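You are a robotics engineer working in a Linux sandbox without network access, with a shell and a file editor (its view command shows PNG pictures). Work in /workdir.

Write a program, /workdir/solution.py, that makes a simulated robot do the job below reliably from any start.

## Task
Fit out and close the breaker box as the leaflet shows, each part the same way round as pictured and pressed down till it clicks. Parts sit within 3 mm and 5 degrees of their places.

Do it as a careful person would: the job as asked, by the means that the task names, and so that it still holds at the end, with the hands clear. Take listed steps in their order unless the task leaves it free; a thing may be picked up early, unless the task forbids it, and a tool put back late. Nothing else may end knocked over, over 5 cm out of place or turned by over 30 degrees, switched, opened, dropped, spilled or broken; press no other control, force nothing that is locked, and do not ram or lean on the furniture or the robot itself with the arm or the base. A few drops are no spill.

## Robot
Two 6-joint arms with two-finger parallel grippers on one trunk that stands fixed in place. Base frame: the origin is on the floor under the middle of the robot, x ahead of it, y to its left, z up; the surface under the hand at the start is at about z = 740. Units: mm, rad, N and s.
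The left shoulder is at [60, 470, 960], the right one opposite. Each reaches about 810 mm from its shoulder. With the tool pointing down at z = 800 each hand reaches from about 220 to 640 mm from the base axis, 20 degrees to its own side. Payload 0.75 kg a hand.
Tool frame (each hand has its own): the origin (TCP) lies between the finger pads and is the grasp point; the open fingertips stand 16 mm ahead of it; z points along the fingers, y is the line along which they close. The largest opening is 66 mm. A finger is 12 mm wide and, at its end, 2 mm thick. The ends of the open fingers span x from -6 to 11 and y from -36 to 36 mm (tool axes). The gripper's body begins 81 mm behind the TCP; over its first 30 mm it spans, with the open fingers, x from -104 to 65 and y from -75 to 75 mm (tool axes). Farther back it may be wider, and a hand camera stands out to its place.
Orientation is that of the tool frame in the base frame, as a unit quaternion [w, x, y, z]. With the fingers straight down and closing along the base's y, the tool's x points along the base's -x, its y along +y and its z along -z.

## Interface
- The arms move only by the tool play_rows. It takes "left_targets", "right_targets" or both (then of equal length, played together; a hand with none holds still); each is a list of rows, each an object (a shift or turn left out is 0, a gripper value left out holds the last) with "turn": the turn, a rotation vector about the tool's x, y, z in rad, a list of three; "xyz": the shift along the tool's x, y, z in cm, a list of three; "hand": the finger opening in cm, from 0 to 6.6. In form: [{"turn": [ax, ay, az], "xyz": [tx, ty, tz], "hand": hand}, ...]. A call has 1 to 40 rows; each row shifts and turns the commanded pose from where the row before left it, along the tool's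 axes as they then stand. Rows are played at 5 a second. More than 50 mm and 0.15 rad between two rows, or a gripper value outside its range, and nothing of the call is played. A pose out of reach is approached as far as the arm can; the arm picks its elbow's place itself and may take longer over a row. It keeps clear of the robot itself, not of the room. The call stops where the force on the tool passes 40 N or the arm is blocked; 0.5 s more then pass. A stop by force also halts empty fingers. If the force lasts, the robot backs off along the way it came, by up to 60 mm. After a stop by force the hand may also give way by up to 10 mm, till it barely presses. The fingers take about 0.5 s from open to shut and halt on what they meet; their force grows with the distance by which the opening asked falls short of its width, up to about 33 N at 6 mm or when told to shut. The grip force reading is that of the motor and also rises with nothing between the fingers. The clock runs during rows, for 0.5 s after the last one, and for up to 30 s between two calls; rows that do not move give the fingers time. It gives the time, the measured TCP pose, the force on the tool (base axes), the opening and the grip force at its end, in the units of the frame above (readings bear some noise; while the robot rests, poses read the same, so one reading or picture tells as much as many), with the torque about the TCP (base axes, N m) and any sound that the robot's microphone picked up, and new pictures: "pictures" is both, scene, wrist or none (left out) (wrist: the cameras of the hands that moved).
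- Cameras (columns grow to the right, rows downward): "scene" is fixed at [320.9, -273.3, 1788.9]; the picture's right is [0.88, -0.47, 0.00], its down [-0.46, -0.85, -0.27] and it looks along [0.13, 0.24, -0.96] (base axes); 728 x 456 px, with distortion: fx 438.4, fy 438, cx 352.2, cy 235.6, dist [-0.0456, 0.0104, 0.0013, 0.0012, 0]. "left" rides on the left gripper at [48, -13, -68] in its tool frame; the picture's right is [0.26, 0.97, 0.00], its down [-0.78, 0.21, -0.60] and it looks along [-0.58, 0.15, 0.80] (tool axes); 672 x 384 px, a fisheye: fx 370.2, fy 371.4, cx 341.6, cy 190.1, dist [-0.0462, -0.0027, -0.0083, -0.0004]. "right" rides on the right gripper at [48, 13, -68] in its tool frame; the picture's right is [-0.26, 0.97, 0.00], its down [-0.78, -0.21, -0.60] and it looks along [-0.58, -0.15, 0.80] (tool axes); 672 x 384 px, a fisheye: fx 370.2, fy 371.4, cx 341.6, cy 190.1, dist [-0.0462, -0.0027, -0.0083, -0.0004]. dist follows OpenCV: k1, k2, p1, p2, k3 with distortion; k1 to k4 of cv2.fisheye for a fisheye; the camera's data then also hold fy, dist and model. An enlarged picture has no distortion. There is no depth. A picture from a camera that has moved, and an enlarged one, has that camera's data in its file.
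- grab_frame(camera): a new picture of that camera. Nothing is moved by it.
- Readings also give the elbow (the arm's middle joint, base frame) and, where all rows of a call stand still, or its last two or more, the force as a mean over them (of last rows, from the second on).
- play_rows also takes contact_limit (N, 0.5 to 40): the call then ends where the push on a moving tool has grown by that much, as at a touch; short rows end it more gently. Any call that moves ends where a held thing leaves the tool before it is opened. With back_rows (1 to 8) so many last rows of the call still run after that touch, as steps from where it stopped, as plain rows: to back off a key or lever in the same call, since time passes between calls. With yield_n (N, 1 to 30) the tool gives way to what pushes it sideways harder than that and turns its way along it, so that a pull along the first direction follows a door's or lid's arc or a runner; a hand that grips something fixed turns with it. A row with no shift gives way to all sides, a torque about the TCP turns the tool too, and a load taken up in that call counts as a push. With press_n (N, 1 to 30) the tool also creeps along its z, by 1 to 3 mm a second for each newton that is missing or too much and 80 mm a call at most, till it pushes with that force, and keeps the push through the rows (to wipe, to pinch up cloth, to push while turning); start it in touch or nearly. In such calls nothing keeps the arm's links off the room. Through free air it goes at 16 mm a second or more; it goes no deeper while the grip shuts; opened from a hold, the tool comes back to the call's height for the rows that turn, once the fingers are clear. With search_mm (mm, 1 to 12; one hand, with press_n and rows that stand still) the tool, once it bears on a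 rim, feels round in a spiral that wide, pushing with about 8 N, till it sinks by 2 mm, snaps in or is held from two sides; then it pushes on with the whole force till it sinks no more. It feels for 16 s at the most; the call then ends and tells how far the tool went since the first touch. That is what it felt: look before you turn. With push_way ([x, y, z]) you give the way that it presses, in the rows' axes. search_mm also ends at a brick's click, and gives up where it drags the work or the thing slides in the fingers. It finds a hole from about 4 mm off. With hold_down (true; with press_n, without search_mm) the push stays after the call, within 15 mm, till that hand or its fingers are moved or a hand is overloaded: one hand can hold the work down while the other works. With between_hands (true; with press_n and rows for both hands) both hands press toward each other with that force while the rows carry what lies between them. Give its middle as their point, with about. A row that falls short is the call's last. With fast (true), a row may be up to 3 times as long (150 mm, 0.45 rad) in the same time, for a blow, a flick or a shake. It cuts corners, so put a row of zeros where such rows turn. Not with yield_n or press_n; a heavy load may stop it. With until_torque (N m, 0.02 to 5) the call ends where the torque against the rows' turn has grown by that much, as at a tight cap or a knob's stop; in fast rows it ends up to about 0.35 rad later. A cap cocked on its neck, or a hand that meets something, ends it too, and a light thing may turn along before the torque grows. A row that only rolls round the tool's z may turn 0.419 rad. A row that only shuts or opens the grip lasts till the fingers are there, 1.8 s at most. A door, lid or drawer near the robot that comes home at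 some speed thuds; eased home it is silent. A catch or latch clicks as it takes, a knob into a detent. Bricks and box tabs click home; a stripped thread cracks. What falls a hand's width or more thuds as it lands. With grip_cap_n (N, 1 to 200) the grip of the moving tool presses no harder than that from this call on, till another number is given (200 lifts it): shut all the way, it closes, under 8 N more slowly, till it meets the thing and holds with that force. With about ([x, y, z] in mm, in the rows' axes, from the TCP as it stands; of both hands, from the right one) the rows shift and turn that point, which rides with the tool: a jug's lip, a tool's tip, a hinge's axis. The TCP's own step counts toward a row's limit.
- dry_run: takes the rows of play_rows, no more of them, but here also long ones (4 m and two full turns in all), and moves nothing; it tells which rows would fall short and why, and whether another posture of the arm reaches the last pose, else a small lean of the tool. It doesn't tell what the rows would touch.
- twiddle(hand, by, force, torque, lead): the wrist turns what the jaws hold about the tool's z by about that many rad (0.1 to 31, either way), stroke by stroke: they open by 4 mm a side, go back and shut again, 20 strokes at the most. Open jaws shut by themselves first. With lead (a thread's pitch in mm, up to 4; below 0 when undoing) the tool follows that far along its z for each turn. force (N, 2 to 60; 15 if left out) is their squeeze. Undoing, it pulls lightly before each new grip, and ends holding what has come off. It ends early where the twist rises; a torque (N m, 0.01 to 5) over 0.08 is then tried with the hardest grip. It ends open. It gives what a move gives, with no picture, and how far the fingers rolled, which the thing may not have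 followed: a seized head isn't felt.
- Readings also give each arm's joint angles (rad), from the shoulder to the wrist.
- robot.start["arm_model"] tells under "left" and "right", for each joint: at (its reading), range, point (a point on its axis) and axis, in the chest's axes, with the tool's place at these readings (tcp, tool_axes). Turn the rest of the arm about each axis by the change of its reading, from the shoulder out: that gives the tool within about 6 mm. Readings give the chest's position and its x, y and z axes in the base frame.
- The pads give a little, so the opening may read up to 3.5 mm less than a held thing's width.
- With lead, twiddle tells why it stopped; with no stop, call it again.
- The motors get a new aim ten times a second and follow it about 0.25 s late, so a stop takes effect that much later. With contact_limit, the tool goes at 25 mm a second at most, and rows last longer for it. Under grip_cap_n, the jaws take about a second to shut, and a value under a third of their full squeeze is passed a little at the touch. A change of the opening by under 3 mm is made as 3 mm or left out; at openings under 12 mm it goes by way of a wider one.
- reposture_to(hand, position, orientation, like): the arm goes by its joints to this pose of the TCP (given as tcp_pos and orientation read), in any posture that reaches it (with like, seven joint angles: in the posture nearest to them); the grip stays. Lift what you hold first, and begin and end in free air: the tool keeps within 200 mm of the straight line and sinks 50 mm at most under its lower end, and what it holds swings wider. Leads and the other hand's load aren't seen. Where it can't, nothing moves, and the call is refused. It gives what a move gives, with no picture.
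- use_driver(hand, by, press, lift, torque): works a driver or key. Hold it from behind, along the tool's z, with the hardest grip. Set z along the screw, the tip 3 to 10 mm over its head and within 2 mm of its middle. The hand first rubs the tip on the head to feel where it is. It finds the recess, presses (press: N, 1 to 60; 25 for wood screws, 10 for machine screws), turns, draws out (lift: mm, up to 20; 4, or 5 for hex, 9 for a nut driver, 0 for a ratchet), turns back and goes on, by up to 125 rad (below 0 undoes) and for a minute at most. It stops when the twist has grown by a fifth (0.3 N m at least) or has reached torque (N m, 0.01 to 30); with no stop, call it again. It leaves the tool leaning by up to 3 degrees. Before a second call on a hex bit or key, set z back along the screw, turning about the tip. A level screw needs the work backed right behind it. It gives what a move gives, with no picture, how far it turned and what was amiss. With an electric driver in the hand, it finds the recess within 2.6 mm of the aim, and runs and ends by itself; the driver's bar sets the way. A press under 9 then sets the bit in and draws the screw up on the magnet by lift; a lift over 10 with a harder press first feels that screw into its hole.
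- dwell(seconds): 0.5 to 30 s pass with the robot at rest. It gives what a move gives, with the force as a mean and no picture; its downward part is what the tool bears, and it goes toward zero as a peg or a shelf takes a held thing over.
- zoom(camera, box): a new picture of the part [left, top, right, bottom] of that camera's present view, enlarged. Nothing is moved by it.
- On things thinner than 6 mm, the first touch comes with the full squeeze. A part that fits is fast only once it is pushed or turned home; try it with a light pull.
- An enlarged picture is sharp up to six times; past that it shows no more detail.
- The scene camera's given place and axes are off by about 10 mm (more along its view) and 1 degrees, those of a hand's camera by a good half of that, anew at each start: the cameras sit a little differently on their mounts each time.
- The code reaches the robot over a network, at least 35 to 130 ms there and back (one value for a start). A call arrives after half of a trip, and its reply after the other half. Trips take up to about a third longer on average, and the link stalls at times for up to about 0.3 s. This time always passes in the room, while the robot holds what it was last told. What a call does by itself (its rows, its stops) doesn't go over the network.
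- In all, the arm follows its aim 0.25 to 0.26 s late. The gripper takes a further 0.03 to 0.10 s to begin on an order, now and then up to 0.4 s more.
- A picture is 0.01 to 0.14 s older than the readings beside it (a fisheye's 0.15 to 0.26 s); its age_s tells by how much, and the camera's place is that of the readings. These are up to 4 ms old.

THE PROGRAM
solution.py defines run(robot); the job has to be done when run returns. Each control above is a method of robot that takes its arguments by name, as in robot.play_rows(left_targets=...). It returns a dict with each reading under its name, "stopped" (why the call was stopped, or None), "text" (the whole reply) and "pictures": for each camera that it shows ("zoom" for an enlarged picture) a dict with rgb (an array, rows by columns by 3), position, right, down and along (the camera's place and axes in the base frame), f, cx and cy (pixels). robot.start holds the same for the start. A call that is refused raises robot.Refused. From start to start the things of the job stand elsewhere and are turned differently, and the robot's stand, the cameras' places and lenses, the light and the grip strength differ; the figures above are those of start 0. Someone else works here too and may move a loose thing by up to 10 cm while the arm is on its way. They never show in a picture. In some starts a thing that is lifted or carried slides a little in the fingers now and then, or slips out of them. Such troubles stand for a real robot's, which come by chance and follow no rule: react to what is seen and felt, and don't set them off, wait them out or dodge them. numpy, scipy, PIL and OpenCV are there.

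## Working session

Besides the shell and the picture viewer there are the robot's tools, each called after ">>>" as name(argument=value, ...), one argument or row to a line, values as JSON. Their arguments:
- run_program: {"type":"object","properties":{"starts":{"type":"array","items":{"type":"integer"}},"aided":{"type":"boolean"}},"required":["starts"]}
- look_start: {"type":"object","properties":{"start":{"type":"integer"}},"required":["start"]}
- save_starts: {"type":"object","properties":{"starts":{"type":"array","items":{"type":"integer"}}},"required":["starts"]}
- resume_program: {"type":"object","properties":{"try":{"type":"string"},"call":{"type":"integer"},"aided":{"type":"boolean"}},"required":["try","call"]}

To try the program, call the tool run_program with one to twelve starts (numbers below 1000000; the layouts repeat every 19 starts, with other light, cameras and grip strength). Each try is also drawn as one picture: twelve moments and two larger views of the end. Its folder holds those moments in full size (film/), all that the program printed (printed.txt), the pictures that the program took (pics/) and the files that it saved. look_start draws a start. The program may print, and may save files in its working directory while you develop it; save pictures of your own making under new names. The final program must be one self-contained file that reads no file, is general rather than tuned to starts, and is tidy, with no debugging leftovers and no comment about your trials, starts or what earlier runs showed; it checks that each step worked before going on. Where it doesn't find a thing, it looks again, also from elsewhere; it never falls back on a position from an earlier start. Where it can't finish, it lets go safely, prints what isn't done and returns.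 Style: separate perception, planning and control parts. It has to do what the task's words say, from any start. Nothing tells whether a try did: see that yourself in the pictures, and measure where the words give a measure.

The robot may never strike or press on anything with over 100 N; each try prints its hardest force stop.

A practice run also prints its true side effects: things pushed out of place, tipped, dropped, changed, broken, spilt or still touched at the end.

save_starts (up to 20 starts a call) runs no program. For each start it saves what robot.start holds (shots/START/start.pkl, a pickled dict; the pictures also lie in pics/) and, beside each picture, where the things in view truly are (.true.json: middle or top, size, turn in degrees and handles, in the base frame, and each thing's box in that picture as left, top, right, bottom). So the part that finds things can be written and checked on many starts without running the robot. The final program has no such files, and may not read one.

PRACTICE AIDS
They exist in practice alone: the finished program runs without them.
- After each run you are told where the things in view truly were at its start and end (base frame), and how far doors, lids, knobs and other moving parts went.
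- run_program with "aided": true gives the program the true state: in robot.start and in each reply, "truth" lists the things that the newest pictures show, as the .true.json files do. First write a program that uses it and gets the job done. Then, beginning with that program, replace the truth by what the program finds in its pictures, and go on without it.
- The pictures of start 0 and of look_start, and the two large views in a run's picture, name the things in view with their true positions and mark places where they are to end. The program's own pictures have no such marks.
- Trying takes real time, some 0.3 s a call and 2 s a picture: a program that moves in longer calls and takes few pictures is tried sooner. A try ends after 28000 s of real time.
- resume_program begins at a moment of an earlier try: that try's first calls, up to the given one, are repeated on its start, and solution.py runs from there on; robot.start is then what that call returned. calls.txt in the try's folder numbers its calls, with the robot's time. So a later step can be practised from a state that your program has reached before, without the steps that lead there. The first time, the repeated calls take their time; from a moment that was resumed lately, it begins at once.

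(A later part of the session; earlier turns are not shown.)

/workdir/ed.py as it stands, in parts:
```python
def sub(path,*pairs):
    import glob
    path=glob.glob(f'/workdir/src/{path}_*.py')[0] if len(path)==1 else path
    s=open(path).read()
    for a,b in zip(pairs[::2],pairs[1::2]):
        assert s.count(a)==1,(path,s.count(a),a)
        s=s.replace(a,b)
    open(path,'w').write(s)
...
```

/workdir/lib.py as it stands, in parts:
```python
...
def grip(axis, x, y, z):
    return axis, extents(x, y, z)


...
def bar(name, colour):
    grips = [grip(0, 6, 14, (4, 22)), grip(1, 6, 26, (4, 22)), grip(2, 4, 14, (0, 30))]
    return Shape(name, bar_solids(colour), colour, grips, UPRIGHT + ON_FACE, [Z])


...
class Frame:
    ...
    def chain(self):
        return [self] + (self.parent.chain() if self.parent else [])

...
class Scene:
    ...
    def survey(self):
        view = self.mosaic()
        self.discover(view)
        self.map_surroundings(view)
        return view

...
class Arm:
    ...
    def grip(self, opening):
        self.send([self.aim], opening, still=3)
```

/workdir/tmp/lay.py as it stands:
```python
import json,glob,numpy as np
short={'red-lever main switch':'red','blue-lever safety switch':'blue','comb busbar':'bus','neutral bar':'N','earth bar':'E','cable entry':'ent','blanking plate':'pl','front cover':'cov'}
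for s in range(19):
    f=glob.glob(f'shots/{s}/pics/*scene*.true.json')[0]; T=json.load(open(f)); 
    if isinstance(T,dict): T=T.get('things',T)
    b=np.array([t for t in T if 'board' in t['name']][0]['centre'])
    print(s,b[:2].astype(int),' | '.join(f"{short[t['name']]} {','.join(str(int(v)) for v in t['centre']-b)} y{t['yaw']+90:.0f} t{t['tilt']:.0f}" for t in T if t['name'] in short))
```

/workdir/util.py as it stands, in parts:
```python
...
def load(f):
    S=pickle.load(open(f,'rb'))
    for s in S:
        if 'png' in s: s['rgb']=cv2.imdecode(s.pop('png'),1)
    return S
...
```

```bash
cd /workdir && cat src/g_*.py src/h_*.py
```

```text
# ======================================================================================
# Planning
# ======================================================================================

TIP = np.array([2.7, 0, 14])  # where the fingers pinch, in the tool's frame
LONGEST_REACH = 586           # from shoulder to wrist


def tool_at(point, closing, approach):
    """The tool's pose with its tip at a point."""
    return pose(point, np.stack([np.cross(closing, approach), closing, approach], -1)) @ pose(-TIP)


def leaning_tool(point, bearing, lean, roll):
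    """The tool pointing down and by lean toward the bearing, rolled about itself (all in degrees)."""
    turn = rot(Z * bearing * DEG) @ rot(-Y * lean * DEG) @ rot(-Z * roll * DEG)
    return tool_at(point, turn[:, 1], -turn[:, 2])


def finger_cloud():
    levels = (16.5, 14, 11, 7, 3, -2, -8, -15, -23, -32, -42, -52, -64)
    sections = {-77: (-21, 22, 6, 30), -51: (-26, 28, 6, 30), -20: (-15, 19, 4, 21), 16.5: (-2.3, 7.7, 0.1, 2)}
    points = []
    for z in levels:
        x0, x1, y0, y1 = (np.interp(z, list(sections), column) for column in zip(*sections.values()))
        points += itertools.product(np.linspace(x0, x1, 3 if z > 0 else 5), (y0, y1), [z])
    return np.vstack([np.array(points) * (1, side, 1) for side in (-1, 1)])


FINGER_CLOUD = finger_cloud()
BODY_CLOUD = np.vstack([np.r_[s.vertices, scatter_points(s, 1 / 400)[0]] for s in gripper_solids()])


def finger_points(tools, openings):
    x, y, z = apply_all(tools, FINGER_CLOUD)
    outward = np.float32(np.sign(FINGER_CLOUD[:, 1]) * np.reshape(openings, (-1, 1)) / 2)
    return [c + outward * np.float32(tools[:, i, 1:2]) for i, c in enumerate((x, y, z))]


def within_solids(points, solids, margin):
    inside = False
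    for solid in solids:
        low, high = solid.vertices.min(0) - margin, solid.vertices.max(0) + margin
        inside = inside | np.all([(c > a) & (c < b) for c, a, b in zip(points, low, high)], axis=0).any(1)
    return inside


@functools.cache
def grasps_of(shape):
    """Tool poses (in the part's frame) that pinch two opposite faces, their widths and their costs."""
    pad = np.array([(x, 0, z) for x in (-1, 2.7, 6.4) for z in np.arange(5, 16.5)])
    rows = []
    for axis, (low, high) in shape.grips:
        closing, u, v = np.roll(np.eye(3), -axis, 0)
        middle, half = (low + high) / 2, (high - low) / 2
        for offset, angle, way in itertools.product((0 * u, u, -u, v, -v), np.arange(0, 360, 10) * DEG, (1, -1)):
            tool = tool_at(middle + offset * half / 2, way * closing, np.cos(angle) * u + np.sin(angle) * v)
            touching = apply(tool, pad)[(abs(apply(tool, pad) - middle) < half).all(1)]
            if len(touching) > 0.2 * len(pad):
                lever = np.linalg.norm(np.cross(touching.mean(0) - shape.middle, closing))
                rows.append((tool, 2 * half[axis], 2 * (1 - len(touching) / len(pad)) ** 2 + 0.015 * lever))
    tools, widths, costs = map(np.array, zip(*rows))
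    free = ~(within_solids(finger_points(tools, widths + 1.5), shape.solids, 0.5)
             | within_solids(finger_points(tools, widths + 10), shape.solids, 0.5)
             | within_solids(apply_all(tools, BODY_CLOUD), shape.solids, 7))
    return tools[free], widths[free], costs[free]


def posture_costs(arm, tools):
    """How awkward each pose is for the arm; infinite where it cannot get there and rise from there."""
    q, reach = arm.model.solve(tools)
    raised, raised_reach = arm.model.solve(shifted(tools, 35 * Z))
    limits = arm.chain.limits + (0.12, -0.12)
    good = ((q > limits[:, 0]) & (q < limits[:, 1]) & (raised > limits[:, 0]) & (raised < limits[:, 1])).all(-1)
    good &= (reach > 230) & (np.maximum(reach, raised_reach) < LONGEST_REACH) & (abs(raised - q).max(-1) < 0.35)
    good &= (q[..., 4] > 0.25) & (abs(q[..., 3]) < 2.2) & (tools[..., 2, 2] < -0.3)
    cost = ((np.maximum(reach - 530, 0) / 40) ** 2 + 4 * np.maximum(0.5 - q[..., 4], 0)
            + 1.0 * (1 + tools[..., 2, 2]) + 0.03 * q[..., 5] ** 2)
    return np.where(good, cost, np.inf)


class Room:
    """Tells how much room the hand has among the things on the table."""

    MARGINS = ((0.8, 0.7, np.inf), (3, 2, 1.5), (6, 3, 0.4))  # sideways, downward, cost if not kept

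    def __init__(self, relief):
        self.relief = relief
        self.layers = [relief.widened(by).ravel() for by in (0.8, 3, 6, 10, 16)]

    def costs(self, tools, openings):
        x, y, z = finger_points(tools, openings)
        bx, by, bz = apply_all(tools, BODY_CLOUD)
        fingers, body, cost = Relief.cells(x, y), Relief.cells(bx, by), 0
        for i, (sideways, downward, penalty) in enumerate(self.MARGINS):
            tight = (((z - self.layers[i][fingers]).min(1) < downward)
                     | ((bz - self.layers[i + 2][body]).min(1) < 4 + 2 * sideways))
            cost = cost + np.where(tight, penalty, 0)
        return cost

    def opening(self, tool, width):
        """The widest opening, within reason, that is no tighter a fit than the narrowest."""
        options = np.minimum(width + np.array([16, 11, 6]), 66)
        return options[np.argmin(self.costs(np.array([tool] * 3), options) + (0, 0.5, 1.2))]

    def grasp_costs(self, arms, shape, places):
        """Costs, by place, arm and grasp, of holding a part that lies in each of the places."""
        grasps, widths, costs = grasps_of(shape)
        result = np.full((len(places), len(arms), len(grasps)), np.inf, np.float32)
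        for row, place in zip(result, places):
            up = place[2, :3] @ grasps[:, :3, :3]
            some = np.flatnonzero((up[:, 2] < -0.3) & (abs(up[:, 1]) < 0.6))
            tools = place @ grasps[some]
            cost = np.array([posture_costs(arm, tools) for arm in arms]) + costs[some] / 2 + 4 * up[some, 1] ** 2
            reached = np.isfinite(cost).any(0)
            row[:, some[reached]] = cost[:, reached] + self.costs(tools[reached], widths[some[reached]] + 6)
        return result

    def fitting_costs(self, arms, shape, places):
        """The same for pressing it home, which goes best from over its middle."""
        tips = grasps_of(shape)[0][:, :2] @ np.r_[TIP, 1] - shape.middle[:2]
        lever = np.linalg.norm(tips, axis=1)
        return 1.5 * self.grasp_costs(arms, shape, places) + 0.06 * (lever - lever.min())

    def parking_places(self, shape, allowed=True):
        """Poses in which a part can be put down on the free, flat parts of the board."""
        flat = (abs(self.relief.heights) < 0.5) & allowed
        space = cv2.distanceTransform(np.uint8(flat), cv2.DIST_L2, 5) * Relief.CELL
        places, rating, result = Relief.places(), np.minimum(space, 50) + 0.01 * space, []
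        while len(result) < 16 and rating.max() > 16:
            spot = places.reshape(-1, 2)[rating.argmax()]
            rating[np.linalg.norm(places - spot, axis=-1) < 55] = 0
            result.append(pose([*spot, 0], shape.parks) @ pose(-shape.middle))
        result = np.concatenate(result)
        x, y, z = apply_all(result, shape.skin)
        return shifted(result, -z.min(1)[:, None] * Z)[space.ravel()[Relief.cells(x, y)].min(1) > 7]

    def route(self, arm, goal, load):
        """Joint waypoints from where the arm is to the goal: straight up, across, straight down."""
        points = np.vstack([FINGER_CLOUD + np.sign(FINGER_CLOUD) * Y * 33, FINGER_CLOUD[:6], BODY_CLOUD]
                           + ([apply(load.local, load.shape.skin)] if load else []))
        best = (-np.inf, None)
        for height in (30, 50, 70, 90, 110, 140, 180, 230):
            up, down = (rise(arm, tool, height - apply(tool, points)[:, 2].min()) for tool in (arm.tool, goal))
            across = np.linspace(up[-1], down[-1], 40)
            x, y, z = apply_all(np.array([arm.model.forward(q) for q in across]), points)
            best = max(best, ((z - self.layers[4][Relief.cells(x, y)]).min(), (up[1:], down[::-1])), key=lambda r: r[0])
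            if best[0] > 18:
                break
        if best[0] < 0:
            raise Setback('there is no free way for the arm')
        return best[1]


def within_reach(arm, tool, reach=LONGEST_REACH):
    """The pose drawn in level toward the shoulder as far as need be."""
    wrist = apply(tool, -arm.chain.hand * Z) - arm.model.shoulder[:3, 3]
    out = wrist * (1, 1, 0)
    return shifted(tool, -unit(out) * max(np.linalg.norm(out) - np.sqrt(reach ** 2 - wrist[2] ** 2), 0))


def rise(arm, tool, height):
    """Joint angles along the way up from a pose."""
    heights = np.linspace(0, max(height, 0), int(np.ceil(max(height, 0) / 15)) + 1)
    return [arm.joints_for(within_reach(arm, shifted(tool, h * Z), LONGEST_REACH + 4)) for h in heights]


class Move(NamedTuple):
    """An arm takes a part with a grasp and puts it in a place."""
    arm: 'Arm'
    grasp: np.ndarray
    width: float
    place: np.ndarray


def plan_moves(room, arms, part, goals, goal_costs):
    """The cheapest series of moves that brings a part to one of the goals, and its cost.

    Between two moves the part is put down, to be taken by another grasp or by the other hand.
    """
    shape, (grasps, widths, _) = part.shape, grasps_of(part.shape)
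    first = room.grasp_costs(arms, shape, part.world[None]).ravel()
    stages = [(goals, goal_costs.reshape(len(goals), -1))]
    if (first + stages[0][1]).min() > (first.min() + goal_costs.min() + 3 if np.isfinite(goal_costs).any() else np.inf):
        places = room.parking_places(shape)
        if shape is BUSBAR:
            places = np.concatenate([places, pose([-111, 0, 0], YAWS[::6]) @ pose(-X)])
        parking = room.grasp_costs(arms, shape, places).reshape(len(places), len(first))
        for _ in range(3 if len(places) else 0):
            onward = (parking + stages[-1][1].min(0)).min(1)
            stages.append((places, parking + onward[:, None] + 3))
    totals = [(first + costs.min(0)).min() for _, costs in stages]
    moves, taking = [], first
    for places, costs in stages[np.argmin(totals)::-1] if np.isfinite(min(totals)) else []:
        hold = (taking + costs.min(0)).argmin()
        place, (arm, grasp) = costs[:, hold].argmin(), divmod(hold, len(grasps))
        moves.append(Move(arms[arm], grasps[grasp], widths[grasp], places[place]))
        taking = None if places is goals else parking[place]
    return moves, min(totals)


def plan_fitting(scene, part, goal):
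    room, goals = Room(scene.relief(part)), goal @ part.shape.twins
    return plan_moves(room, scene.arms, part, goals, room.fitting_costs(scene.arms, part.shape, goals))


def drawn_out(distance):
    """The base's pose when it is drawn toward the robot: its front rides on the nest's rim."""
    rear = pose(78 * X)
    return shifted(NEST, -distance * X) @ rear @ pose(rotation=rot(Y * 4 * (distance > 0) / (157 - distance))) @ inv(rear)

# ======================================================================================
# Control: one arm
# ======================================================================================

class Setback(Exception):
    """A step did not go as planned."""


class Arm:
    """Moves an arm by its joints, allowing for their friction and give."""

    GIVE = np.array([4.0, 3.0, 4.0, 20.0, 15.0, 30.0]) / 1000  # rad per N m

    def __init__(self, robot, name, origin):
        start = robot.start
        self.robot, self.name = robot, name
        self.side = 1 if name == 'left' else -1
        self.chain = Chain(start['arm_model'][name])
        w, x, y, z = start[name + '_orientation']
        tool = pose(start[name + '_tcp_pos'], Rotation.from_quat([x, y, z, w]).as_matrix())
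        self.model = Calibration(self.chain, origin @ pose(start['chest position'] + self.chain.shoulder),
                                 inv(tool) @ camera_pose(start['pictures'][name]))
        self.hand = Frame(pose())
        self.camera = Camera(self.model.mount, self.hand)
        self.fingers = [Frame(pose(), self.hand, finger_solids(side)) for side in (-1, 1)]
        self.links = [Frame(pose(), self.hand, gripper_solids())] + [
            Frame(pose(), None, [box(50, 50, (-60, 340), OTHER, traced=False)]) for _ in range(2)]
        self.learnt_lag, self.trim = np.zeros((2, 2, 6))
        self.correction = (np.zeros(6), np.zeros(6))
        self.clicks = 0
        self.read(start)
        self.aim = self.q

    @property
    def tool(self):
        return self.hand.local

    def local_error(self, q):
        """What the last picture showed beyond the calibration; it fades as the arm moves on."""
        where, step = self.correction
        return step * np.exp(-((q - where) ** 2).sum() / 0.2 ** 2)

    def place_frames(self):
        self.hand.local = nudged(self.model.forward(self.q), self.local_error(self.q))
        self.camera.local = self.model.mount
        for side, finger in zip((-1, 1), self.fingers):
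            finger.local = pose(Y * side * self.opening / 2)
        _, points, axes = self.model.frames(self.q)
        for link, start, end in zip(self.links[1:], points[1:], points[2:]):
            along = unit(end - start)
            link.local = pose(start, np.c_[np.cross(axes[1], along), axes[1], along])

    def read(self, reply):
        self.q = np.array(reply[self.name + '_joint angles'])[Chain.USED]
        self.opening = reply[self.name + '_gripper_width']
        self.force = np.array(reply.get(self.name + '_mean force', reply[self.name + '_contact_force']))
        self.place_frames()

    def joints_for(self, tool):
        q = self.model.solve(tool)[0]
        return self.model.solve(nudged(tool, -self.local_error(q)))[0]

    def jacobian(self, q, point):
        """Motion of a point of the tool (mm) for each joint's turn."""
        tool, points, axes = self.model.frames(q)
        return np.cross(axes, apply(tool, point) - points).T

    def lags(self, q):
        """How far the aim leads each joint that turns back (first row) or forth (second row)."""
        stretch = np.linalg.norm(self.chain.frames(q)[1][3, :2]) / 600
        usual = np.array([[-3, -12 - 24 * stretch, -19, -4, -5, -4], [3, -4, -1, 4, 4, 4]]) / 1000
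        return usual + self.learnt_lag + self.trim

    def send(self, aims, opening=None, still=0):
        """Plays a list of joint aims, one to a row where they lie near enough together."""
        rows, last = [], self.chain.frames(self.aim)[0]
        for aim in aims:
            tool = self.chain.frames(aim)[0]
            shift, turn = apart(last, tool)
            count = int(max(shift / 48, turn / 0.145)) + 1
            way = [between(last, tool, i / count) for i in range(count + 1)]
            rows += [{'xyz': list(step[:3] / 10), 'turn': list(step[3:])} for step in map(difference, way, way[1:])]
            self.aim, last = aim, tool
        rows += [{'xyz': [0, 0, 0]} for _ in range(still)]
        if opening is not None:
            rows[0]['hand'] = float(np.clip(opening, 0, 66)) / 10
        for first in range(0, len(rows), 40):
            reply = self.robot.play_rows(**{self.name + '_targets': rows[first:first + 40]})
            self.read(reply)
            self.clicks += any(word in str(reply.get('heard')) for word in ('snap', 'click'))
            if reply['stopped'] or 'now the measured' in reply['text']:
                self.aim = self.q
                raise Setback(f"the {self.name} arm was stopped: {reply['stopped']}")

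    def follow(self, path, opening=None, still=0, push=None):
        """Leads the joints through the path and tells which way each went last.

        push adds a force: (vector, point of the tool).
        """
        aims, last, heading = [], self.q, np.zeros(6)
        lag = np.clip(self.aim - self.q, *self.lags(self.q))
        for q in path:
            moves = abs(q - last) > 0.0008
            heading, last = np.where(moves, np.sign(q - last), heading), np.where(moves, q, last)
            aims.append(q + np.select([heading < 0, heading > 0], list(self.lags(q)), lag))
            if push is not None:
                aims[-1] += self.GIVE * (push[0] @ self.jacobian(q, push[1])) / 1000
        self.send(aims, opening, still)
        return np.array([heading < 0, heading > 0])

    def swing(self, waypoints, opening=None, pace=35):
        """Travels through joint waypoints in free air, easing in and out; pace is in mm a row."""
        path, before = [], self.q
        for a, b in zip([self.q] + list(waypoints), waypoints):
            count = int(max(abs(b - a) * [700, 700, 450, 300, 300, 280]) / pace * 1.3) + 1
            path += [a + (b - a) * (1 - np.cos(np.pi * (i + 1) / count)) / 2 for i in range(count)]
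        self.trim *= 0
        went = self.follow(path, opening, still=1) & (abs(self.q - before) > 0.02)
        self.learnt_lag += 0.15 * went * np.clip(self.aim - self.q - self.lags(self.q), -0.008, 0.008)

    def line(self, goal, pace):
        shift, turn = apart(self.tool, goal)
        count = int(max(shift, 200 * turn) / pace) + 1
        return [self.joints_for(between(self.tool, goal, (i + 1) / count)) for i in range(count)]

    def glide(self, goal, pace=10, **options):
        self.trim *= 0.5
        self.follow(self.line(goal, pace), **options)

    def step_to(self, goal, point):
        """Joint angles that bring the point to its goal and leave a nearly right wrist alone."""
        change = self.joints_for(goal) - self.q
        left = np.where(abs(change) < [0, 0, 0, 0.007, 0.007, 0.007], change, 0)
        jacobian = self.jacobian(self.q, point)
        change[:3] += np.linalg.solve(jacobian[:, :3], jacobian @ left)
        return self.q + change - left

    def miss(self, goal, point):
        return apply(self.tool, point) - apply(goal, point)

    def settle(self, goal, point, within=(0.8, 0.8, 1.5), tries=12):
        """Corrects in free air till the point of the tool is where the goal has it."""
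        for _ in range(tries):
            if (abs(self.miss(goal, point)) < within).all() and apart(self.tool, goal)[1] < DEG * max(1, min(within)):
                return True
            before = self.q
            went = self.follow([self.step_to(goal, point)])
            excess, sign = self.aim - self.q - self.lags(self.q), np.array([[-1], [1]])
            change = np.where(abs(self.q - before) > 0.002, 0.6 * excess, sign * np.maximum(sign * excess, 0))
            self.trim = np.clip(self.trim + went * change, -0.009, 0.009)
        return False

    def grip(self, opening):
        self.send([self.aim], opening, still=3)
```

```bash
cd /workdir && cat exp0.py dev.py t7.py t8.py fake.py ed.py mk.sh mkexp.sh
```

```text
TIP=np.array([2.7,0,14])
def grasp(point,closing,approach):
    z=unit(approach); y=unit(closing-z*(z@np.array(closing,float))); R=np.stack([np.cross(y,z),y,z],1); return pose(point-R@TIP,R)
def lean(az,tilt): return np.array([np.cos(az*DEG)*np.sin(tilt*DEG),np.sin(az*DEG)*np.sin(tilt*DEG),-np.cos(tilt*DEG)])
def radial(p,az,tilt,roll=0): return grasp(np.array(p,float),rot(lean(az,tilt)*roll*DEG)@rot(Z*az*DEG)@Y,lean(az,tilt))
class Lab:
    def __init__(s,robot):
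        picklable(); s.robot=robot=Spy(robot); tr=robot.start['truth']; s.b=b=np.array([t for t in tr if 'board' in t['name']][0]['centre'])
        s.arms={h:Arm(robot,h,pose(-b)) for h in('left','right')}
        s.board=Frame(pose(),None,board_solids()); s.base=Frame(pose([55,0,0]),None,base_solids())
        s.P={k:Frame(pose([x,y,0]),None,m) for k,x,y,m in [('e1',-122,-185,entry_solids()),('e2',-122,-250,entry_solids()),('neutral',-60,-205,bar_solids(BLUE)),('earth',-60,-300,bar_solids(GREEN)),
          ('red',75,345,module_solids(36,RED)),('g1',-65,180,module_solids(18,GREEN)),('k1',-65,230,module_solids(18,DARK)),('o',-65,280,module_solids(18,AMBER)),('g2',-65,330,module_solids(18,GREEN)),('k2',-65,380,module_solids(18,DARK)),
          ('bus',-112,0,busbar_solids()),('cover',70,-280,cover_solids()),('p1',-122,-325,plate_solids())]}
        for a in s.arms.values():
            T=radial([200,700*a.side,1000],50*a.side,0); x,y,z,w=Rotation.from_matrix(T[:3,:3]).as_quat(); q=a.chain.solve(shifted(T,-a.chain.shoulder-robot.start['chest position']))[0]
            a.swing([q]); log('lag',(a.aim-a.q)*1000); a.park=q
            a.read(robot.reposture_to(hand=a.name,position=list(T[:3,3]),orientation=[w,x,y,z],like=list(np.insert(q,2,0)))); a.aim=q; a.learnt_lag*=0; log('lag',(a.aim-a.q)*1000,robot.last['t'])
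        for a in s.arms.values():
            for p,az,t,roll in (([-20,60,190],-30,0,0),([0,20,130],-45,25,60),([0,60,110],-45,20,-70),([-40,250,150],0,0,0)):
                s.go(a,radial(np.array(p)*[1,a.side,1]-Y*min(0,b[1]*a.side)*a.side,az*a.side,t,roll*a.side)); s.look(a)
            a.swing([a.park])
    def bodies(s): return [s.board,s.base,*s.P.values()]+[f for a in s.arms.values() for f in a.fingers]
    def go(s,a,T,opening=None):
        q,reach=a.model.solve(T); assert reach<597,reach; a.swing([a.joints_for(T)],opening); log('go',a.name,'reach %.0f'%reach,q,'miss',a.miss(T,TIP),'lag',(a.aim-a.q)*1000)
    def look(s,a,parts={},name=None,tag=''):
        a.send([a.aim]); pic=s.robot.zoom(camera=a.name,box=[75,0,615,200])['pictures']['zoom']; v=View(pic,a.camera); B=s.bodies(); cal=a.model
        if len(cal.mounts)<3:
            info=refine([v],a.fingers,a.fingers,{a.camera:(cal.mount,cal.covariance[12:,12:]*2)},(5,3,2,2) if cal.mounts else (50,30,20,12,8,5,3,2)); cal.add_mount(a.camera.local,info); a.place_frames()
        p=a.tool; D=cal.doubt(a.q); sd=np.sqrt(np.trace(D[:3,:3])+150**2*np.trace(D[3:,3:]))
        if sd>5: align(v,B,a.hand,D)
        T=[s.board,s.base]; info=refine([v],B,T,{a.hand:(p,D*2)},(12,8,5,3,2,2)); ag=agreement([v],B,T)[0]; d=(a.tool-p)[:3,3]
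        if ag>0.3: cal.add_sighting(a.q,a.tool,info); a.correction=(a.q,0.7*difference(cal.forward(a.q),a.camera.world@inv(cal.mount)))
        a.place_frames(); o=[]
        for f,c in parts.items():
            l=f.local; refine([v],B,[f],{f:(l,c)},(20,12,8,5,3,2)); o+=['fit',difference(l,f.local)*np.r_[1,1,1,[57.3]*3],'%.2f'%agreement([v],B,[f])[0]]
        log('look',s.robot.n,tag,'sd %.1f ag %.2f'%(sd,ag),d,*o); cv2.imwrite(f'v{s.robot.n:04d}.jpg',overlay(v,B)[...,::-1])
        if name: s.true(name)
    def true(s,name,shot=False):
        if shot: s.robot.zoom(camera='scene',box=[200,60,520,260])
        f=s.P.get(name,s.base); V=np.vstack([x.vertices for x in f.solids]); c=apply(f.world,(V.min(0)+V.max(0))/2); t=min(s.robot.truth,key=lambda t:np.linalg.norm(t['centre']-s.b-c))
        log('  true',s.robot.n,t['name'],t['centre']-s.b,t['yaw']+90,t['tilt'],'mine',c,rotvec(f.world)/DEG)
    def settle(s,a,T,point=TIP,**kw):
        n=s.robot.n; ok=a.settle(T,point,**kw); log('settle',s.robot.n-n,ok,a.miss(T,point),'%.1f'%(apart(a.tool,T)[1]/DEG))
    def pick(s,a,name,G,width,up=70):
        f=s.P[name]; T=f.world@G; s.go(a,shifted(T,Z*150),min(66,width+16)); a.glide(shifted(T,Z*45),20); s.settle(a,shifted(T,Z*40),within=(2,2,4))
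        s.look(a,{f:spread((2,2,.1),(.1,.1,3))},name,'pre'); T=f.world@G; a.glide(shifted(T,Z*4),6); s.settle(a,T,within=(1,1,1)); a.grip(0); f.attach(a.hand); log('grip',name,a.opening,s.robot.last[a.name+'_grasp_force'],a.miss(T,TIP))
        a.glide(shifted(T,Z*up),8); s.look(a,{f:spread(1.5,3)},name,'held')
    def hover(s,a,name,goal,h,high=110):
        f=s.P[name]; s.go(a,shifted(goal@inv(f.local),Z*high)); a.glide(shifted(goal@inv(f.local),Z*(h+12)),15)
        for i in range(2):
            s.settle(a,shifted(goal@inv(f.local),Z*h),f.local[:3,3]); s.look(a,{f:spread(.5,1)},name,'hover')
        s.settle(a,shifted(goal@inv(f.local),Z*h),f.local[:3,3])
    def state(s,a,T,pt,tag): log('  ',s.robot.n,tag,a.miss(T,pt),rotvec(a.tool@inv(T))/DEG,'F',a.force,'lag',((a.aim-a.q)*1000).round().astype(int),a.opening)
    def lower(s,a,name,goal,h,forces=(2,4,7,10,14,18,22,26)):
        f=s.P[name]; T=goal@inv(f.local); pt=f.local[:3,3]; c=a.clicks
        for z in np.arange(h-2,-4,-2):
            a.follow([a.step_to(shifted(T,Z*z),pt)]); s.state(a,T,pt,f'z{z}')
            if a.miss(T,pt)[2]>z+3.5: break
        for F in forces:
            if a.clicks>c: break
            a.follow([a.step_to(shifted(T,Z*(a.miss(T,pt)[2]-1)),pt)],push=(-Z*F,pt),still=2); s.state(a,T,pt,f'F{F}')
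        s.look(a,{f:spread(1.5,3)},name,'down')
    def release(s,a,name,width,up=100):
        a.follow([a.q]); a.grip(min(66,width+8)); s.P[name].attach(None); a.glide(shifted(a.tool,Z*40),8); s.look(a,{s.P[name]:spread(1.5,3)},name,'left'); a.glide(shifted(a.tool,Z*up),20); s.save()
    def save(s): pickle.dump(s,open(f'lab{s.robot.n}.pkl','wb')); log('saved',s.robot.n,s.robot.last['t'],TIMES,time.process_time())
def resume(robot,f):
    picklable(); s=pickle.load(open('/workdir/runs/'+f,'rb')); s.robot.r=robot; s.robot.last=robot.start; return s
# development harness: logs calls, keeps pictures
import pickle, time, os, sys
np.set_printoptions(precision=1,suppress=True,linewidth=200)
LOG=open('log.txt','w')
def log(*a): print(*a,file=LOG,flush=True)
TIMES={}
class Spy:
    KNOWN=('tcp_pos','orientation','contact_force','mean force','moment','gripper_width','grasp_force','joint angles','elbow','chest','joints allow')
    def __init__(s,robot): s.r=robot; s.start=robot.start; s.Refused=robot.Refused; s.n=0; s.truth=robot.start.get('truth'); s.last=robot.start
    def __getstate__(s): return dict(n=s.n,truth=s.truth)
    def __setstate__(s,d): s.__dict__.update(d)
    def __getattr__(s,k):
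        if k.startswith('_') or k=='r': raise AttributeError(k)
        def f(**kw):
            t=time.time(); r=getattr(s.r,k)(**kw); s.n+=1; TIMES[k]=TIMES.get(k,0)+np.array([1,time.time()-t])
            if r.get('truth'): s.truth=r['truth']
            if k not in('zoom','grab_frame'):
                s.last=r; odd=[l for l in r['text'].split('\n')[1:] if not any(w in l.split(':')[0] for w in s.KNOWN)]
                if odd or r['stopped']: log('   !!',s.n,odd,r['stopped'])
            return r
        return f
def overlay(view,bodies,traced=None,spacing=5,flip=True):
    im=view.rgb.copy(); o=view.outline(bodies,traced or bodies,spacing)
    if len(o):
        for p in view.pixels(o.in_camera()): cv2.circle(im,(int(round(p[0]*16)),int(round(p[1]*16))),10,(255,0,255),-1,cv2.LINE_AA,4)
    return im[::-1,::-1] if flip else im
def picklable():
    import types; m=types.ModuleType(__name__); m.__dict__.update(globals()); sys.modules[__name__]=m
# cache detected scenes
from t4 import *
import copy
st=load('runs/016_start19/survey.pkl')[0]['start']
for k in [int(a) for a in sys.argv[1:]]:
    r=Fake(RUNS[k]); sc=Scene(r); sc.find_board(); sc.survey(); r.start=st
    sc.arms=[Arm(r,h,pose(-r.b)) for h in('left','right')]
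    for o in [sc]+sc.arms: o.robot=None
    for p in sc.parts: p.close_up=None; p.shape=p.shape.name
    pickle.dump(sc,open(f'tmp/scene{k}.pkl','wb'))
from t4 import *
SH={s.name:s for s in LARGEST_FIRST}
def get(k):
    src={16:8,6:4,10:15,18:15}.get(k,k); sc=pickle.load(open(f'tmp/scene{src}.pkl','rb'))
    for p in sc.parts: p.shape=SH[p.shape]
    for a in sc.arms: a.model.shoulder=shifted(a.model.shoulder,board_of(src)-board_of(k))
    return sc
if __name__=='__main__':
  print([len(grasps_of(s)[0]) for s in LARGEST_FIRST]); seen=set()
  for k in range(19):
    if BOARDS[k] in seen: continue
    seen.add(BOARDS[k])
    for s in (0,40,75,130):
        sc=get(k); sc.parts=[sc.base]; sc.base.local=drawn_out(s) if s<100 else shifted(NEST,[-s,0,6]); out=[]; worst=0
        for sh,g in LEAFLET:
            room=Room(sc.relief()); c=room.fitting_costs(sc.arms,sh,sc.base.world@pose(g)@sh.twins).min((0,2)); out.append('/'.join('%.0f'%v if v<99 else '-' for v in c)); worst=max(worst,c.min())
            p=Part(sh,pose(g)); p.parent=sc.base; sc.parts.append(p)
        print(BOARDS[k],'%3d'%s,*out)
        if worst<6: break
# offline robot that serves zooms from saved tiles
from lib import *
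from util import *
class Fake:
    def __init__(s,run):
        S=load(f'runs/{run}/survey.pkl'); s.S=S; s.n=0; s.b=board_of(int(run.split('start')[1])); s.truth=S[0]['truth']
        s.start=dict(S[0].get('start',{})); s.start['pictures']=dict(s.start.get('pictures',{}),scene=S[0])
        s.tiles=sorted([t for t in S[1:] if t['label'] not in('left','right')],key=lambda t:t['f'])
    def zoom(s,camera,box):
        s.n+=1; g=s.S[0]; K=np.array([[g['f'],0,g['cx']],[0,g['fy'],g['cy']],[0,0,1]]); D=np.array(g['dist']); C=camera_pose(g)
        l,t,r,b=box; p=cv2.undistortPoints(np.array([[(l+r)/2,(t+b)/2],[l,t],[r,t],[l,b],[r,b]],float)[:,None],K,D)[:,0]; p=np.c_[p,np.ones(5)]
        R=np.eye(3); q=abs(p-p[0]).max(0); f=min(364/q[0],226/q[1]); cx,cy=363.5-f*p[0,0],226-f*p[0,1]
        U,V=np.meshgrid(np.arange(728.),np.arange(453.)); rays=np.stack([(U-cx)/f,(V-cy)/f,U*0+1],-1)@R.T
        px=cv2.projectPoints(rays[::8,::8].reshape(-1,3),0*X,0*X,K,D)[0].reshape(57,91,2); px=cv2.remap(px.astype(np.float32),np.float32(U/8),np.float32(V/8),1,borderMode=cv2.BORDER_REPLICATE)
        im=cv2.remap(g['rgb'],px,None,1); W=rays@C[:3,:3].T
        for t in s.tiles:
            c=W[::16,::16]@camera_pose(t)[:3,:3]
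            if not((abs(c[...,0]/c[...,2]*t['f']+t['cx']-364)<420)&(abs(c[...,1]/c[...,2]*t['f']+t['cy']-226)<280)).any(): continue
            c=W@camera_pose(t)[:3,:3]; u=np.float32(t['f']*c[...,0]/c[...,2]+t['cx']); v=np.float32(t['f']*c[...,1]/c[...,2]+t['cy']); ok=(u>0)&(v>0)&(u<727)&(v<452)
            src=t['rgb'] if t['f']<1.3*f else cv2.GaussianBlur(t['rgb'],(0,0),0.45*t['f']/f); im[ok]=cv2.remap(src,u,v,1)[ok]
        A=C[:3,:3]@R
        return {'pictures':{'zoom':dict(rgb=im,f=f,cx=cx,cy=cy,position=g['position'],right=A[:,0],down=A[:,1],along=A[:,2])}}
def sub(path,*pairs):
    import glob
    path=glob.glob(f'/workdir/src/{path}_*.py')[0] if len(path)==1 else path
    s=open(path).read()
    for a,b in zip(pairs[::2],pairs[1::2]):
        assert s.count(a)==1,(path,s.count(a),a)
        s=s.replace(a,b)
    open(path,'w').write(s)
def span(path,start,end,new):
    import glob
    path=glob.glob(f'/workdir/src/{path}_*.py')[0] if len(path)==1 else path
    s=open(path).read(); assert s.count(start)==1,(s.count(start),start); i=s.index(start); j=s.index(end,i+1) if end else len(s)
    open(path,'w').write(s[:i]+new+s[j:])
#!/bin/sh
cat src/[a-y]_*.py > lib.py
#!/bin/sh
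./mk.sh; cat lib.py dev.py exp0.py tmp/exp.py > solution.py
```

```bash
cd /workdir && cat t4.py util.py && python3 -c "
from util import *
st=load('runs/016_start19/survey.pkl')[0]['start']
print(st['arm_model']['left']['range']); print([k for k in st])
print(st['text'])
" && python3 tmp/lay.py | head -60
```

```text
import lib,sys,time
from fake import *
np.set_printoptions(precision=2,suppress=True,linewidth=200,legacy='1.25')
L=open('tmp/t4.log','w')
def fmt(a): return f'{a:.2f}' if isinstance(a,(float,np.floating)) else ' '.join(map(fmt,a)) if isinstance(a,tuple) else str(a)
lib.trace=lambda *a: print(*map(fmt,a),file=L,flush=True)
RUNS={0:'016_start19',1:'016_start20',2:'016_start21',4:'016_start23',5:'016_start24',8:'016_start27',9:'016_start28',11:'016_start30',12:'016_start31',13:'016_start32',17:'016_start36',3:'005_start3',7:'005_start7',15:'005_start15',14:'008_start14'}
BAD=[]
def crop(sc,p,k):
    v=View(p.close_up,sc.camera); r=1.2*p.shape.radius*v.f/(inv(sc.camera.world)@p.world)[2,3]; s=150/r; im=overlay(v,sc.bodies(),[p],s,5/s); u=v.project(p.middle)*s
    im=cv2.getRectSubPix(im,(300,300),tuple(u)); cv2.putText(im,f'{k} {p.shape.name}',(3,14),0,0.5,(255,0,0)); return im
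if __name__=='__main__':
  for k in [int(a) for a in sys.argv[1:]] or RUNS:
    lib.trace('=====',k); t=time.process_time(); r=Fake(RUNS[k]); sc=Scene(r); ag=sc.find_board(); v=sc.survey(); out=[]
    for p in sc.loose():
        key=p.shape.name.split()[0]; T=[t for t in r.truth if key in t['name']]
        V=apply(p.world,p.shape.corners); c=(V.min(0)+V.max(0))/2; c=p.middle; t0=min(T,key=lambda t:np.linalg.norm(t['centre']-r.b-c)); e=c-(t0['centre']-r.b); tilt=np.arccos(np.clip(p.world[2,2],-1,1))/DEG
        dt=min(abs(tilt-t0['tilt']),abs(180-tilt-t0['tilt']) if p.shape is ENTRY else 999)
        if np.linalg.norm(e)>2.8 or dt>5: BAD.append(crop(sc,p,k)); out.append(f"{key} {e.round(0)} t{tilt:.0f}/{t0['tilt']:.0f} f{p.fit:.2f}")
    print(k,'ag %.2f'%ag,'zooms',r.n,'%.0fs'%(time.process_time()-t),'minfit %.2f'%min(p.fit for p in sc.loose()),'MISSING' if any(sc.missing(s) for s in LARGEST_FIRST) else '',[s.name for s in LARGEST_FIRST if sc.missing(s)],*out)
    show([overlay(v,sc.bodies(),scale=1.5,spacing=2,flip=True)],f'tmp/det{k}.png',1)
  if BAD: show(BAD[:15],cols=5)
import pickle, cv2, numpy as np, glob, json
def load(f):
    S=pickle.load(open(f,'rb'))
    for s in S:
        if 'png' in s: s['rgb']=cv2.imdecode(s.pop('png'),1)
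    return S
def show(ims,out='tmp/m.png',cols=2,scale=1):
    w=max(i.shape[1] for i in ims);h=max(i.shape[0] for i in ims);rows=(len(ims)+cols-1)//cols
    M=np.zeros((h*rows,w*cols,3),np.uint8)
    for k,i in enumerate(ims): M[h*(k//cols):h*(k//cols)+i.shape[0],w*(k%cols):w*(k%cols)+i.shape[1]]=i if i.ndim==3 else i[...,None]
    if scale!=1: M=cv2.resize(M,None,fx=scale,fy=scale,interpolation=cv2.INTER_AREA if scale<1 else cv2.INTER_CUBIC)
    cv2.imwrite(out,M[...,::-1])
def pic(run,n):
    f=glob.glob(f'{run}/pics/{n:03d}_*.png')[0] if isinstance(n,int) else f'{run}/pics/{n}.png'
    p=json.load(open(f[:-4]+'.json')); p={k:(np.array(v) if isinstance(v,list) else v) for k,v in p.items()}
    p['rgb']=cv2.imread(f)[...,::-1].copy(); return p
def scatter(x,y,title='',c=None,size=(330,240)):
    W,H=size; im=np.full((H,W,3),255,np.uint8); x=np.asarray(x,float);y=np.asarray(y,float)
    x0,x1,y0,y1=x.min(),x.max()+1e-9,y.min(),y.max()+1e-9
    u=10+(x-x0)/(x1-x0)*(W-20); v=H-22-(y-y0)/(y1-y0)*(H-44)
    if y0<0<y1: vv=int(H-22+y0/(y1-y0)*(H-44)); cv2.line(im,(0,vv),(W,vv),(200,200,200))
    cols=[(220,0,0),(0,0,220),(0,160,0),(0,0,0),(200,120,0),(150,0,150)]
    for i in range(len(x)): cv2.circle(im,(int(u[i]),int(v[i])),2,cols[int(c[i])%6] if c is not None else cols[3],-1)
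    cv2.putText(im,f'{title} y[{y0:.3g},{y1:.3g}]',(4,13),0,0.42,(0,0,0)); cv2.putText(im,f'x[{x0:.3g},{x1:.3g}]',(4,H-5),0,0.42,(0,0,0)); im[:,-1]=0; im[-1]=0
    return im
def overlay(view,bodies,traced=None,scale=1,spacing=4,flip=False):
    im=cv2.resize(view.rgb,None,fx=scale,fy=scale,interpolation=cv2.INTER_CUBIC) if scale!=1 else view.rgb.copy()
    o=view.outline(bodies,traced or bodies,spacing)
    if len(o):
        for p in (view.pixels(o.in_camera())+0.5)*scale-0.5: cv2.circle(im,(int(round(p[0]*16)),int(round(p[1]*16))),10,(255,0,255),-1,cv2.LINE_AA,4)
    return im[::-1,::-1] if flip else im
BOARDS=[(490,-30),(540,20),(440,-30),(490,-30),(440,70),(540,20),(440,70),(440,-80),(540,70),(540,20),(490,20),(540,20),(540,-30),(490,70),(440,-30),(490,20),(590,70),(540,70),(490,20)]
def board_of(start): return np.array([*BOARDS[start%19],748.])
[[-3.05433, 3.05433], [-1.81514, 1.22173], [0.0, 0.0], [0.03491, 3.10669], [-3.05433, 3.05433], [-1.8326, 2.19911], [-3.05433, 3.05433]]
['stopped', 'text', 't', 'left_tcp_pos', 'left_orientation', 'left_contact_force', 'left_moment', 'left_gripper_width', 'left_grasp_force', 'left_joint angles', 'left_elbow', 'right_tcp_pos', 'right_orientation', 'right_contact_force', 'right_moment', 'right_gripper_width', 'right_grasp_force', 'right_joint angles', 'right_elbow', 'chest position', 'chest axes', 'truth', 'arm_model', 'pictures']
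t: 0.0
left_tcp_pos: [342.9, 80.4, 1037.0]
left_orientation: [-0.006, 0.003, 1.0, 0.007]
left_contact_force: [0.6, -0.3, 1.0]
left_moment: [0.04, 0.02, -0.01]
left_gripper_width: 66.0
left_grasp_force: 0.0
left_joint angles: [0.942, 0.463, 0.0, 0.991, 0.002, 1.707, 0.937]
left_elbow: [170.1, 318.0, 1202.2]
right_tcp_pos: [375.5, -240.9, 1054.7]
right_orientation: [-0.007, 0.001, 1.0, -0.004]
right_contact_force: [0.0, 0.1, 0.0]
right_moment: [-0.01, 0.02, 0.04]
right_gripper_width: 66.0
right_grasp_force: 0.1
right_joint angles: [0.628, 0.113, 0.0, 1.447, 0.002, 1.597, 0.63]
right_elbow: [135.0, -415.0, 1251.2]
chest position: [-0.0, 0.0, 959.8]
chest axes: [[1.0, 0.0, 0.0], [0.0, 1.0, 0.0], [0.0, 0.0, 1.0]]
0 [490 -30] N -60,-205,15 y0 t0 | E -60,-300,15 y0 t0 | ent -137,-159,7 y3 t90 | ent -122,-250,9 y0 t0 | red 172,323,16 y90 t94 | blue 152,220,18 y95 t90 | bus -101,-59,7 y96 t91 | cov 70,-280,30 y0 t0 | pl -56,-157,6 y181 t0 | pl -122,-375,6 y0 t0
1 [540  20] N -60,-205,15 y0 t0 | E -60,-300,15 y0 t0 | ent -122,-185,9 y0 t0 | ent -165,-61,5 y-73 t96 | red 75,345,35 y0 t0 | blue 127,266,18 y119 t90 | bus -112,0,15 y0 t0 | cov 70,-280,30 y0 t0 | pl -173,-311,-2 y263 t0 | pl -139,-385,6 y131 t0
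2 [440 -30] N -109,-158,6 y64 t90 | E -60,-300,15 y0 t0 | ent -97,-271,7 y228 t90 | ent -154,-272,7 y103 t90 | red 75,345,35 y0 t0 | blue 172,225,16 y90 t95 | bus -112,0,15 y0 t0 | cov 70,-280,30 y0 t0 | pl -122,-325,6 y0 t0 | pl -91,-392,6 y-82 t0
3 [490 -30] N -169,-47,2 y2 t115 | E -60,-300,15 y0 t0 | ent -122,-185,9 y0 t0 | ent -66,-153,7 y266 t90 | red 170,350,16 y90 t89 | blue 177,165,15 y90 t92 | bus -112,0,15 y0 t0 | cov 70,-280,30 y0 t0 | pl -122,-325,6 y0 t0 | pl -62,-387,6 y-33 t0
4 [440  70] N -60,-205,15 y0 t0 | E -60,-300,15 y0 t0 | ent -122,-185,9 y0 t0 | ent -122,-250,9 y0 t0 | red 149,341,18 y76 t90 | blue 140,229,18 y137 t90 | bus -112,0,15 y0 t0 | cov 127,-338,28 y-5 t3 | pl -122,-325,6 y0 t0 | pl -151,-400,6 y75 t0
5 [540  20] N -60,-205,15 y0 t0 | E -49,-278,6 y-77 t90 | ent -122,-185,9 y0 t0 | ent -172,-166,4 y146 t76 | red 75,345,35 y0 t0 | blue 172,230,16 y95 t79 | bus -112,0,15 y0 t0 | cov 70,-280,30 y0 t0 | pl -122,-325,6 y0 t0 | pl -171,-394,3 y148 t14
6 [440  70] N -60,-205,15 y0 t0 | E -60,-300,15 y0 t0 | ent -122,-185,9 y0 t0 | ent -122,-250,9 y0 t0 | red 75,345,35 y0 t0 | blue 138,254,18 y82 t90 | bus -112,0,15 y0 t0 | cov 70,-280,30 y0 t0 | pl -122,-325,6 y0 t0 | pl -134,-407,6 y-33 t0
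7 [440 -80] N -60,-205,15 y0 t0 | E -60,-300,15 y0 t0 | ent -122,-185,9 y0 t0 | ent -122,-250,9 y0 t0 | red 102,324,38 y58 t0 | blue 143,211,18 y125 t90 | bus -111,0,15 y0 t0 | cov 70,-280,30 y0 t0 | pl -122,-325,6 y0 t0 | pl -98,-416,4 y29 t23
8 [540  70] N -60,-205,15 y0 t0 | E -60,-300,15 y0 t0 | ent -147,-156,7 y90 t90 | ent -176,-97,2 y24 t120 | red 146,285,18 y52 t90 | blue 169,200,16 y90 t99 | bus -112,0,15 y0 t0 | cov 70,-280,30 y0 t0 | pl -122,-325,6 y0 t0 | pl -140,-431,1 y181 t90
9 [540  20] N -74,-157,6 y74 t90 | E -60,-300,15 y0 t0 | ent -173,-98,-1 y174 t90 | ent -130,-273,7 y241 t90 | red 149,349,18 y81 t90 | blue 143,216,18 y78 t90 | bus -112,0,15 y0 t0 | cov 128,-292,30 y-5 t0 | pl -122,-325,6 y0 t0 | pl -133,-421,3 y-57 t15
10 [490  20] N -60,-205,15 y0 t0 | E -60,-300,15 y0 t0 | ent -122,-185,9 y0 t0 | ent -122,-250,9 y0 t0 | red 137,361,18 y145 t90 | blue 81,187,38 y111 t4 | bus -111,0,15 y0 t0 | cov 70,-280,30 y0 t0 | pl -122,-325,6 y0 t0 | pl -142,-404,6 y-15 t0
11 [540  20] N -60,-205,15 y0 t0 | E -68,-258,6 y-87 t90 | ent -139,-56,7 y4 t90 | ent -131,-173,7 y256 t90 | red 75,345,35 y0 t0 | blue 161,343,18 y84 t90 | bus -112,0,15 y0 t0 | cov 70,-280,30 y0 t0 | pl -122,-325,6 y0 t0 | pl -100,-392,6 y81 t0
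12 [540 -30] N -60,-205,15 y0 t0 | E -60,-300,15 y0 t0 | ent -65,-47,7 y-74 t90 | ent -174,-122,-1 y178 t90 | red 158,317,18 y90 t80 | blue 161,227,18 y90 t86 | bus -112,0,15 y0 t0 | cov 70,-280,30 y0 t0 | pl -122,-325,6 y0 t0 | pl -145,-423,3 y84 t13
13 [490  70] N -60,-205,15 y0 t0 | E -63,-271,6 y-83 t90 | ent -122,-185,9 y0 t0 | ent -180,-325,-1 y200 t90 | red 173,306,16 y90 t90 | blue 186,120,14 y96 t82 | bus -168,-199,-1 y1 t92 | cov 70,-280,30 y0 t0 | pl -122,-325,6 y0 t0 | pl -122,-375,6 y0 t0
14 [440 -30] N -60,-205,15 y0 t0 | E -112,-152,6 y81 t90 | ent -158,-51,7 y39 t90 | ent -122,-250,9 y0 t0 | red 138,346,18 y111 t90 | blue 148,192,18 y97 t90 | bus -112,0,15 y0 t0 | cov 70,-280,30 y0 t0 | pl -122,-325,6 y0 t0 | pl -97,-395,6 y224 t0
15 [490  20] N -60,-205,15 y0 t0 | E -95,-264,6 y97 t90 | ent -122,-185,9 y0 t0 | ent -171,-267,4 y129 t80 | red 168,334,16 y90 t97 | blue 75,215,35 y0 t0 | bus -112,0,15 y0 t0 | cov 70,-280,30 y0 t0 | pl -122,-325,6 y0 t0 | pl -171,-422,-2 y98 t0
16 [590  70] N -60,-205,15 y0 t0 | E -60,-300,15 y0 t0 | ent -152,-168,7 y54 t90 | ent -122,-250,9 y0 t0 | red 148,311,18 y86 t90 | blue 148,223,18 y103 t90 | bus -112,0,15 y0 t0 | cov 70,-280,30 y0 t0 | pl -122,-325,6 y0 t0 | pl -101,-413,5 y25 t30
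17 [540  70] N -171,-233,2 y7 t111 | E -60,-300,15 y0 t0 | ent -175,-168,3 y-74 t94 | ent -122,-250,9 y0 t0 | red 129,304,18 y140 t90 | blue 182,204,15 y90 t94 | bus -112,0,15 y0 t0 | cov 70,-280,30 y0 t0 | pl -122,-325,6 y0 t0 | pl -116,-419,2 y175 t42
18 [490  20] N -60,-205,15 y0 t0 | E -60,-300,15 y0 t0 | ent -111,-161,7 y218 t90 | ent -174,-161,4 y54 t98 | red 98,287,18 y-4 t90 | blue 75,215,35 y0 t0 | bus -112,0,15 y0 t0 | cov 70,-280,30 y0 t0 | pl -122,-325,6 y0 t0 | pl -94,-412,6 y110 t20
```

View /workdir/start0/pics/000_scene.png

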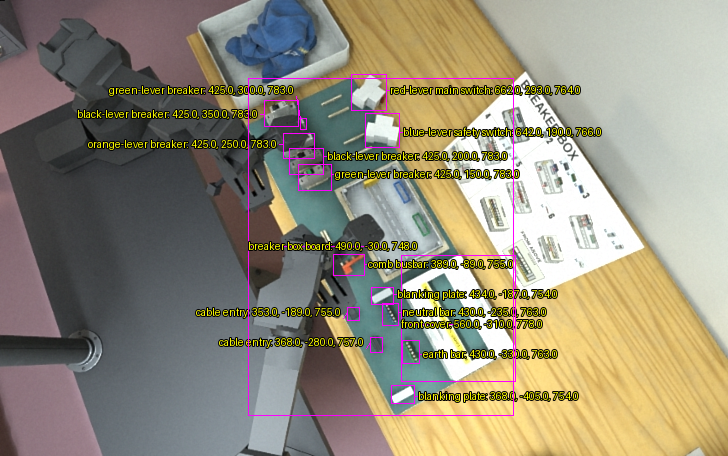

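```bash
cd /workdir && python3 - <<'E'
from ed import *
sub('g',"limits = arm.chain.limits + (0.12, -0.12)","limits = arm.chain.limits + np.outer([0.12, 0.03, 0.12, 0.12, 0.12, 0.12], (1, -1))")
sub('b',"grips = [grip(0, 6, 14, (4, 22)), grip(1, 6, 26, (4, 22)), grip(2, 4, 14, (0, 30))]","grips = [grip(0, 6, 14, (4, 22)), grip(0, 6, 14, (12, 22)), grip(1, 6, 26, (4, 22)), grip(2, 4, 14, (0, 30))]")
E
./mk.sh; time python3 t8.py
```

```text
[102, 196, 1260, 1260, 1322, 1322, 1322, 308, 1440, 1440, 1080, 1080]
(490, -30)   0 0/1 5/0 -/- -/1 1/- 2/3 3/2 4/1 -/1 -/1 -/1 3/1 1/1 -/4 -/4
(490, -30)  40 0/0 2/0 6/- -/1 1/2 1/1 2/1 2/1 3/1 7/1 -/1 2/1 1/1 -/3 -/2
(490, -30)  75 0/0 1/0 3/- -/1 0/1 1/1 1/1 1/1 2/1 4/1 -/1 1/0 1/0 -/1 -/1
(540, 20)   0 0/- 6/1 -/- -/- 1/- 4/- -/- -/- -/- -/- -/- 2/3 1/2 -/- -/-
(540, 20)  40 0/6 2/0 6/- -/- 1/- 2/- 2/- 3/- 5/3 -/2 -/2 1/2 1/1 -/6 -/5
(540, 20)  75 0/2 1/0 3/- -/3 0/- 1/4 1/2 2/2 2/1 4/1 -/1 1/1 1/1 -/4 -/4
(440, -30)   0 0/0 1/0 6/- -/1 0/2 1/1 1/1 2/1 2/1 6/1 -/1 2/1 1/0 -/2 -/1
(440, 70)   0 0/4 0/0 1/- 2/- 0/- 0/- 1/3 1/2 1/1 1/1 1/1 0/3 0/1 4/4 5/4
(440, -80)   0 0/0 6/0 -/3 -/1 1/1 2/1 2/1 3/1 6/1 -/1 -/1 -/0 1/0 -/1 -/1
(540, 70)   0 0/- 1/2 6/- -/- 0/- 3/- 3/- 4/- 7/- -/- -/- 1/- 1/4 -/- -/-
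(540, 70)  40 0/- 1/1 2/- -/- 0/- 1/- 2/- 2/- 2/- 4/- -/4 1/- 1/2 -/- -/-
(540, 70)  75 0/- 0/0 1/- 3/- 0/- 1/- 1/- 1/- 1/3 2/2 3/2 0/4 0/1 6/6 -/5
(490, 20)   0 0/3 1/0 5/- -/- 0/- 1/- 2/4 2/3 3/2 6/2 -/1 1/1 1/1 -/5 -/4
(490, 20)  40 0/1 0/0 2/- -/2 0/- 1/3 1/2 1/1 2/1 3/1 6/1 1/1 1/1 -/4 -/4
(540, -30)   0 1/4 -/0 -/- -/3 1/- -/- -/- -/- -/- -/3 -/3 -/1 2/1 -/5 -/6
(540, -30)  40 0/1 6/0 -/- -/2 1/- 3/4 4/3 -/2 -/2 -/1 -/1 4/1 1/1 -/4 -/4
(540, -30)  75 0/1 3/0 -/- -/1 1/3 2/2 2/1 3/1 5/1 -/1 -/1 2/1 1/1 -/4 -/3
(540, -30) 130 0/0 1/0 2/6 -/1 0/1 1/1 1/1 1/1 1/1 3/1 4/1 1/0 1/0 -/1 -/1
(490, 70)   0 0/- 0/1 1/- -/- 0/- 1/- 1/- 1/- 2/- 3/4 4/3 1/- 1/1 -/- -/6
(490, 70)  40 0/6 0/0 1/- 2/- 0/- 0/- 1/4 1/3 1/2 1/1 2/1 0/3 0/1 5/5 6/4
(590, 70)   0 1/- -/- -/- -/- 1/- -/- -/- -/- -/- -/- -/- 1/- 2/- -/- -/-
(590, 70)  40 0/- 2/3 -/- -/- 1/- 4/- -/- -/- -/- -/- -/- 1/- 1/- -/- -/-
(590, 70)  75 0/- 1/1 5/- -/- 0/- 2/- 2/- 3/- 4/- 7/- -/- 1/- 1/3 -/- -/-
(590, 70) 130 0/6 0/0 1/- 2/- 0/- 0/- 1/- 1/3 1/2 1/2 2/1 0/4 0/1 5/5 6/4
real	0m14.189s
user	0m22.543s
sys	0m0.132s
```

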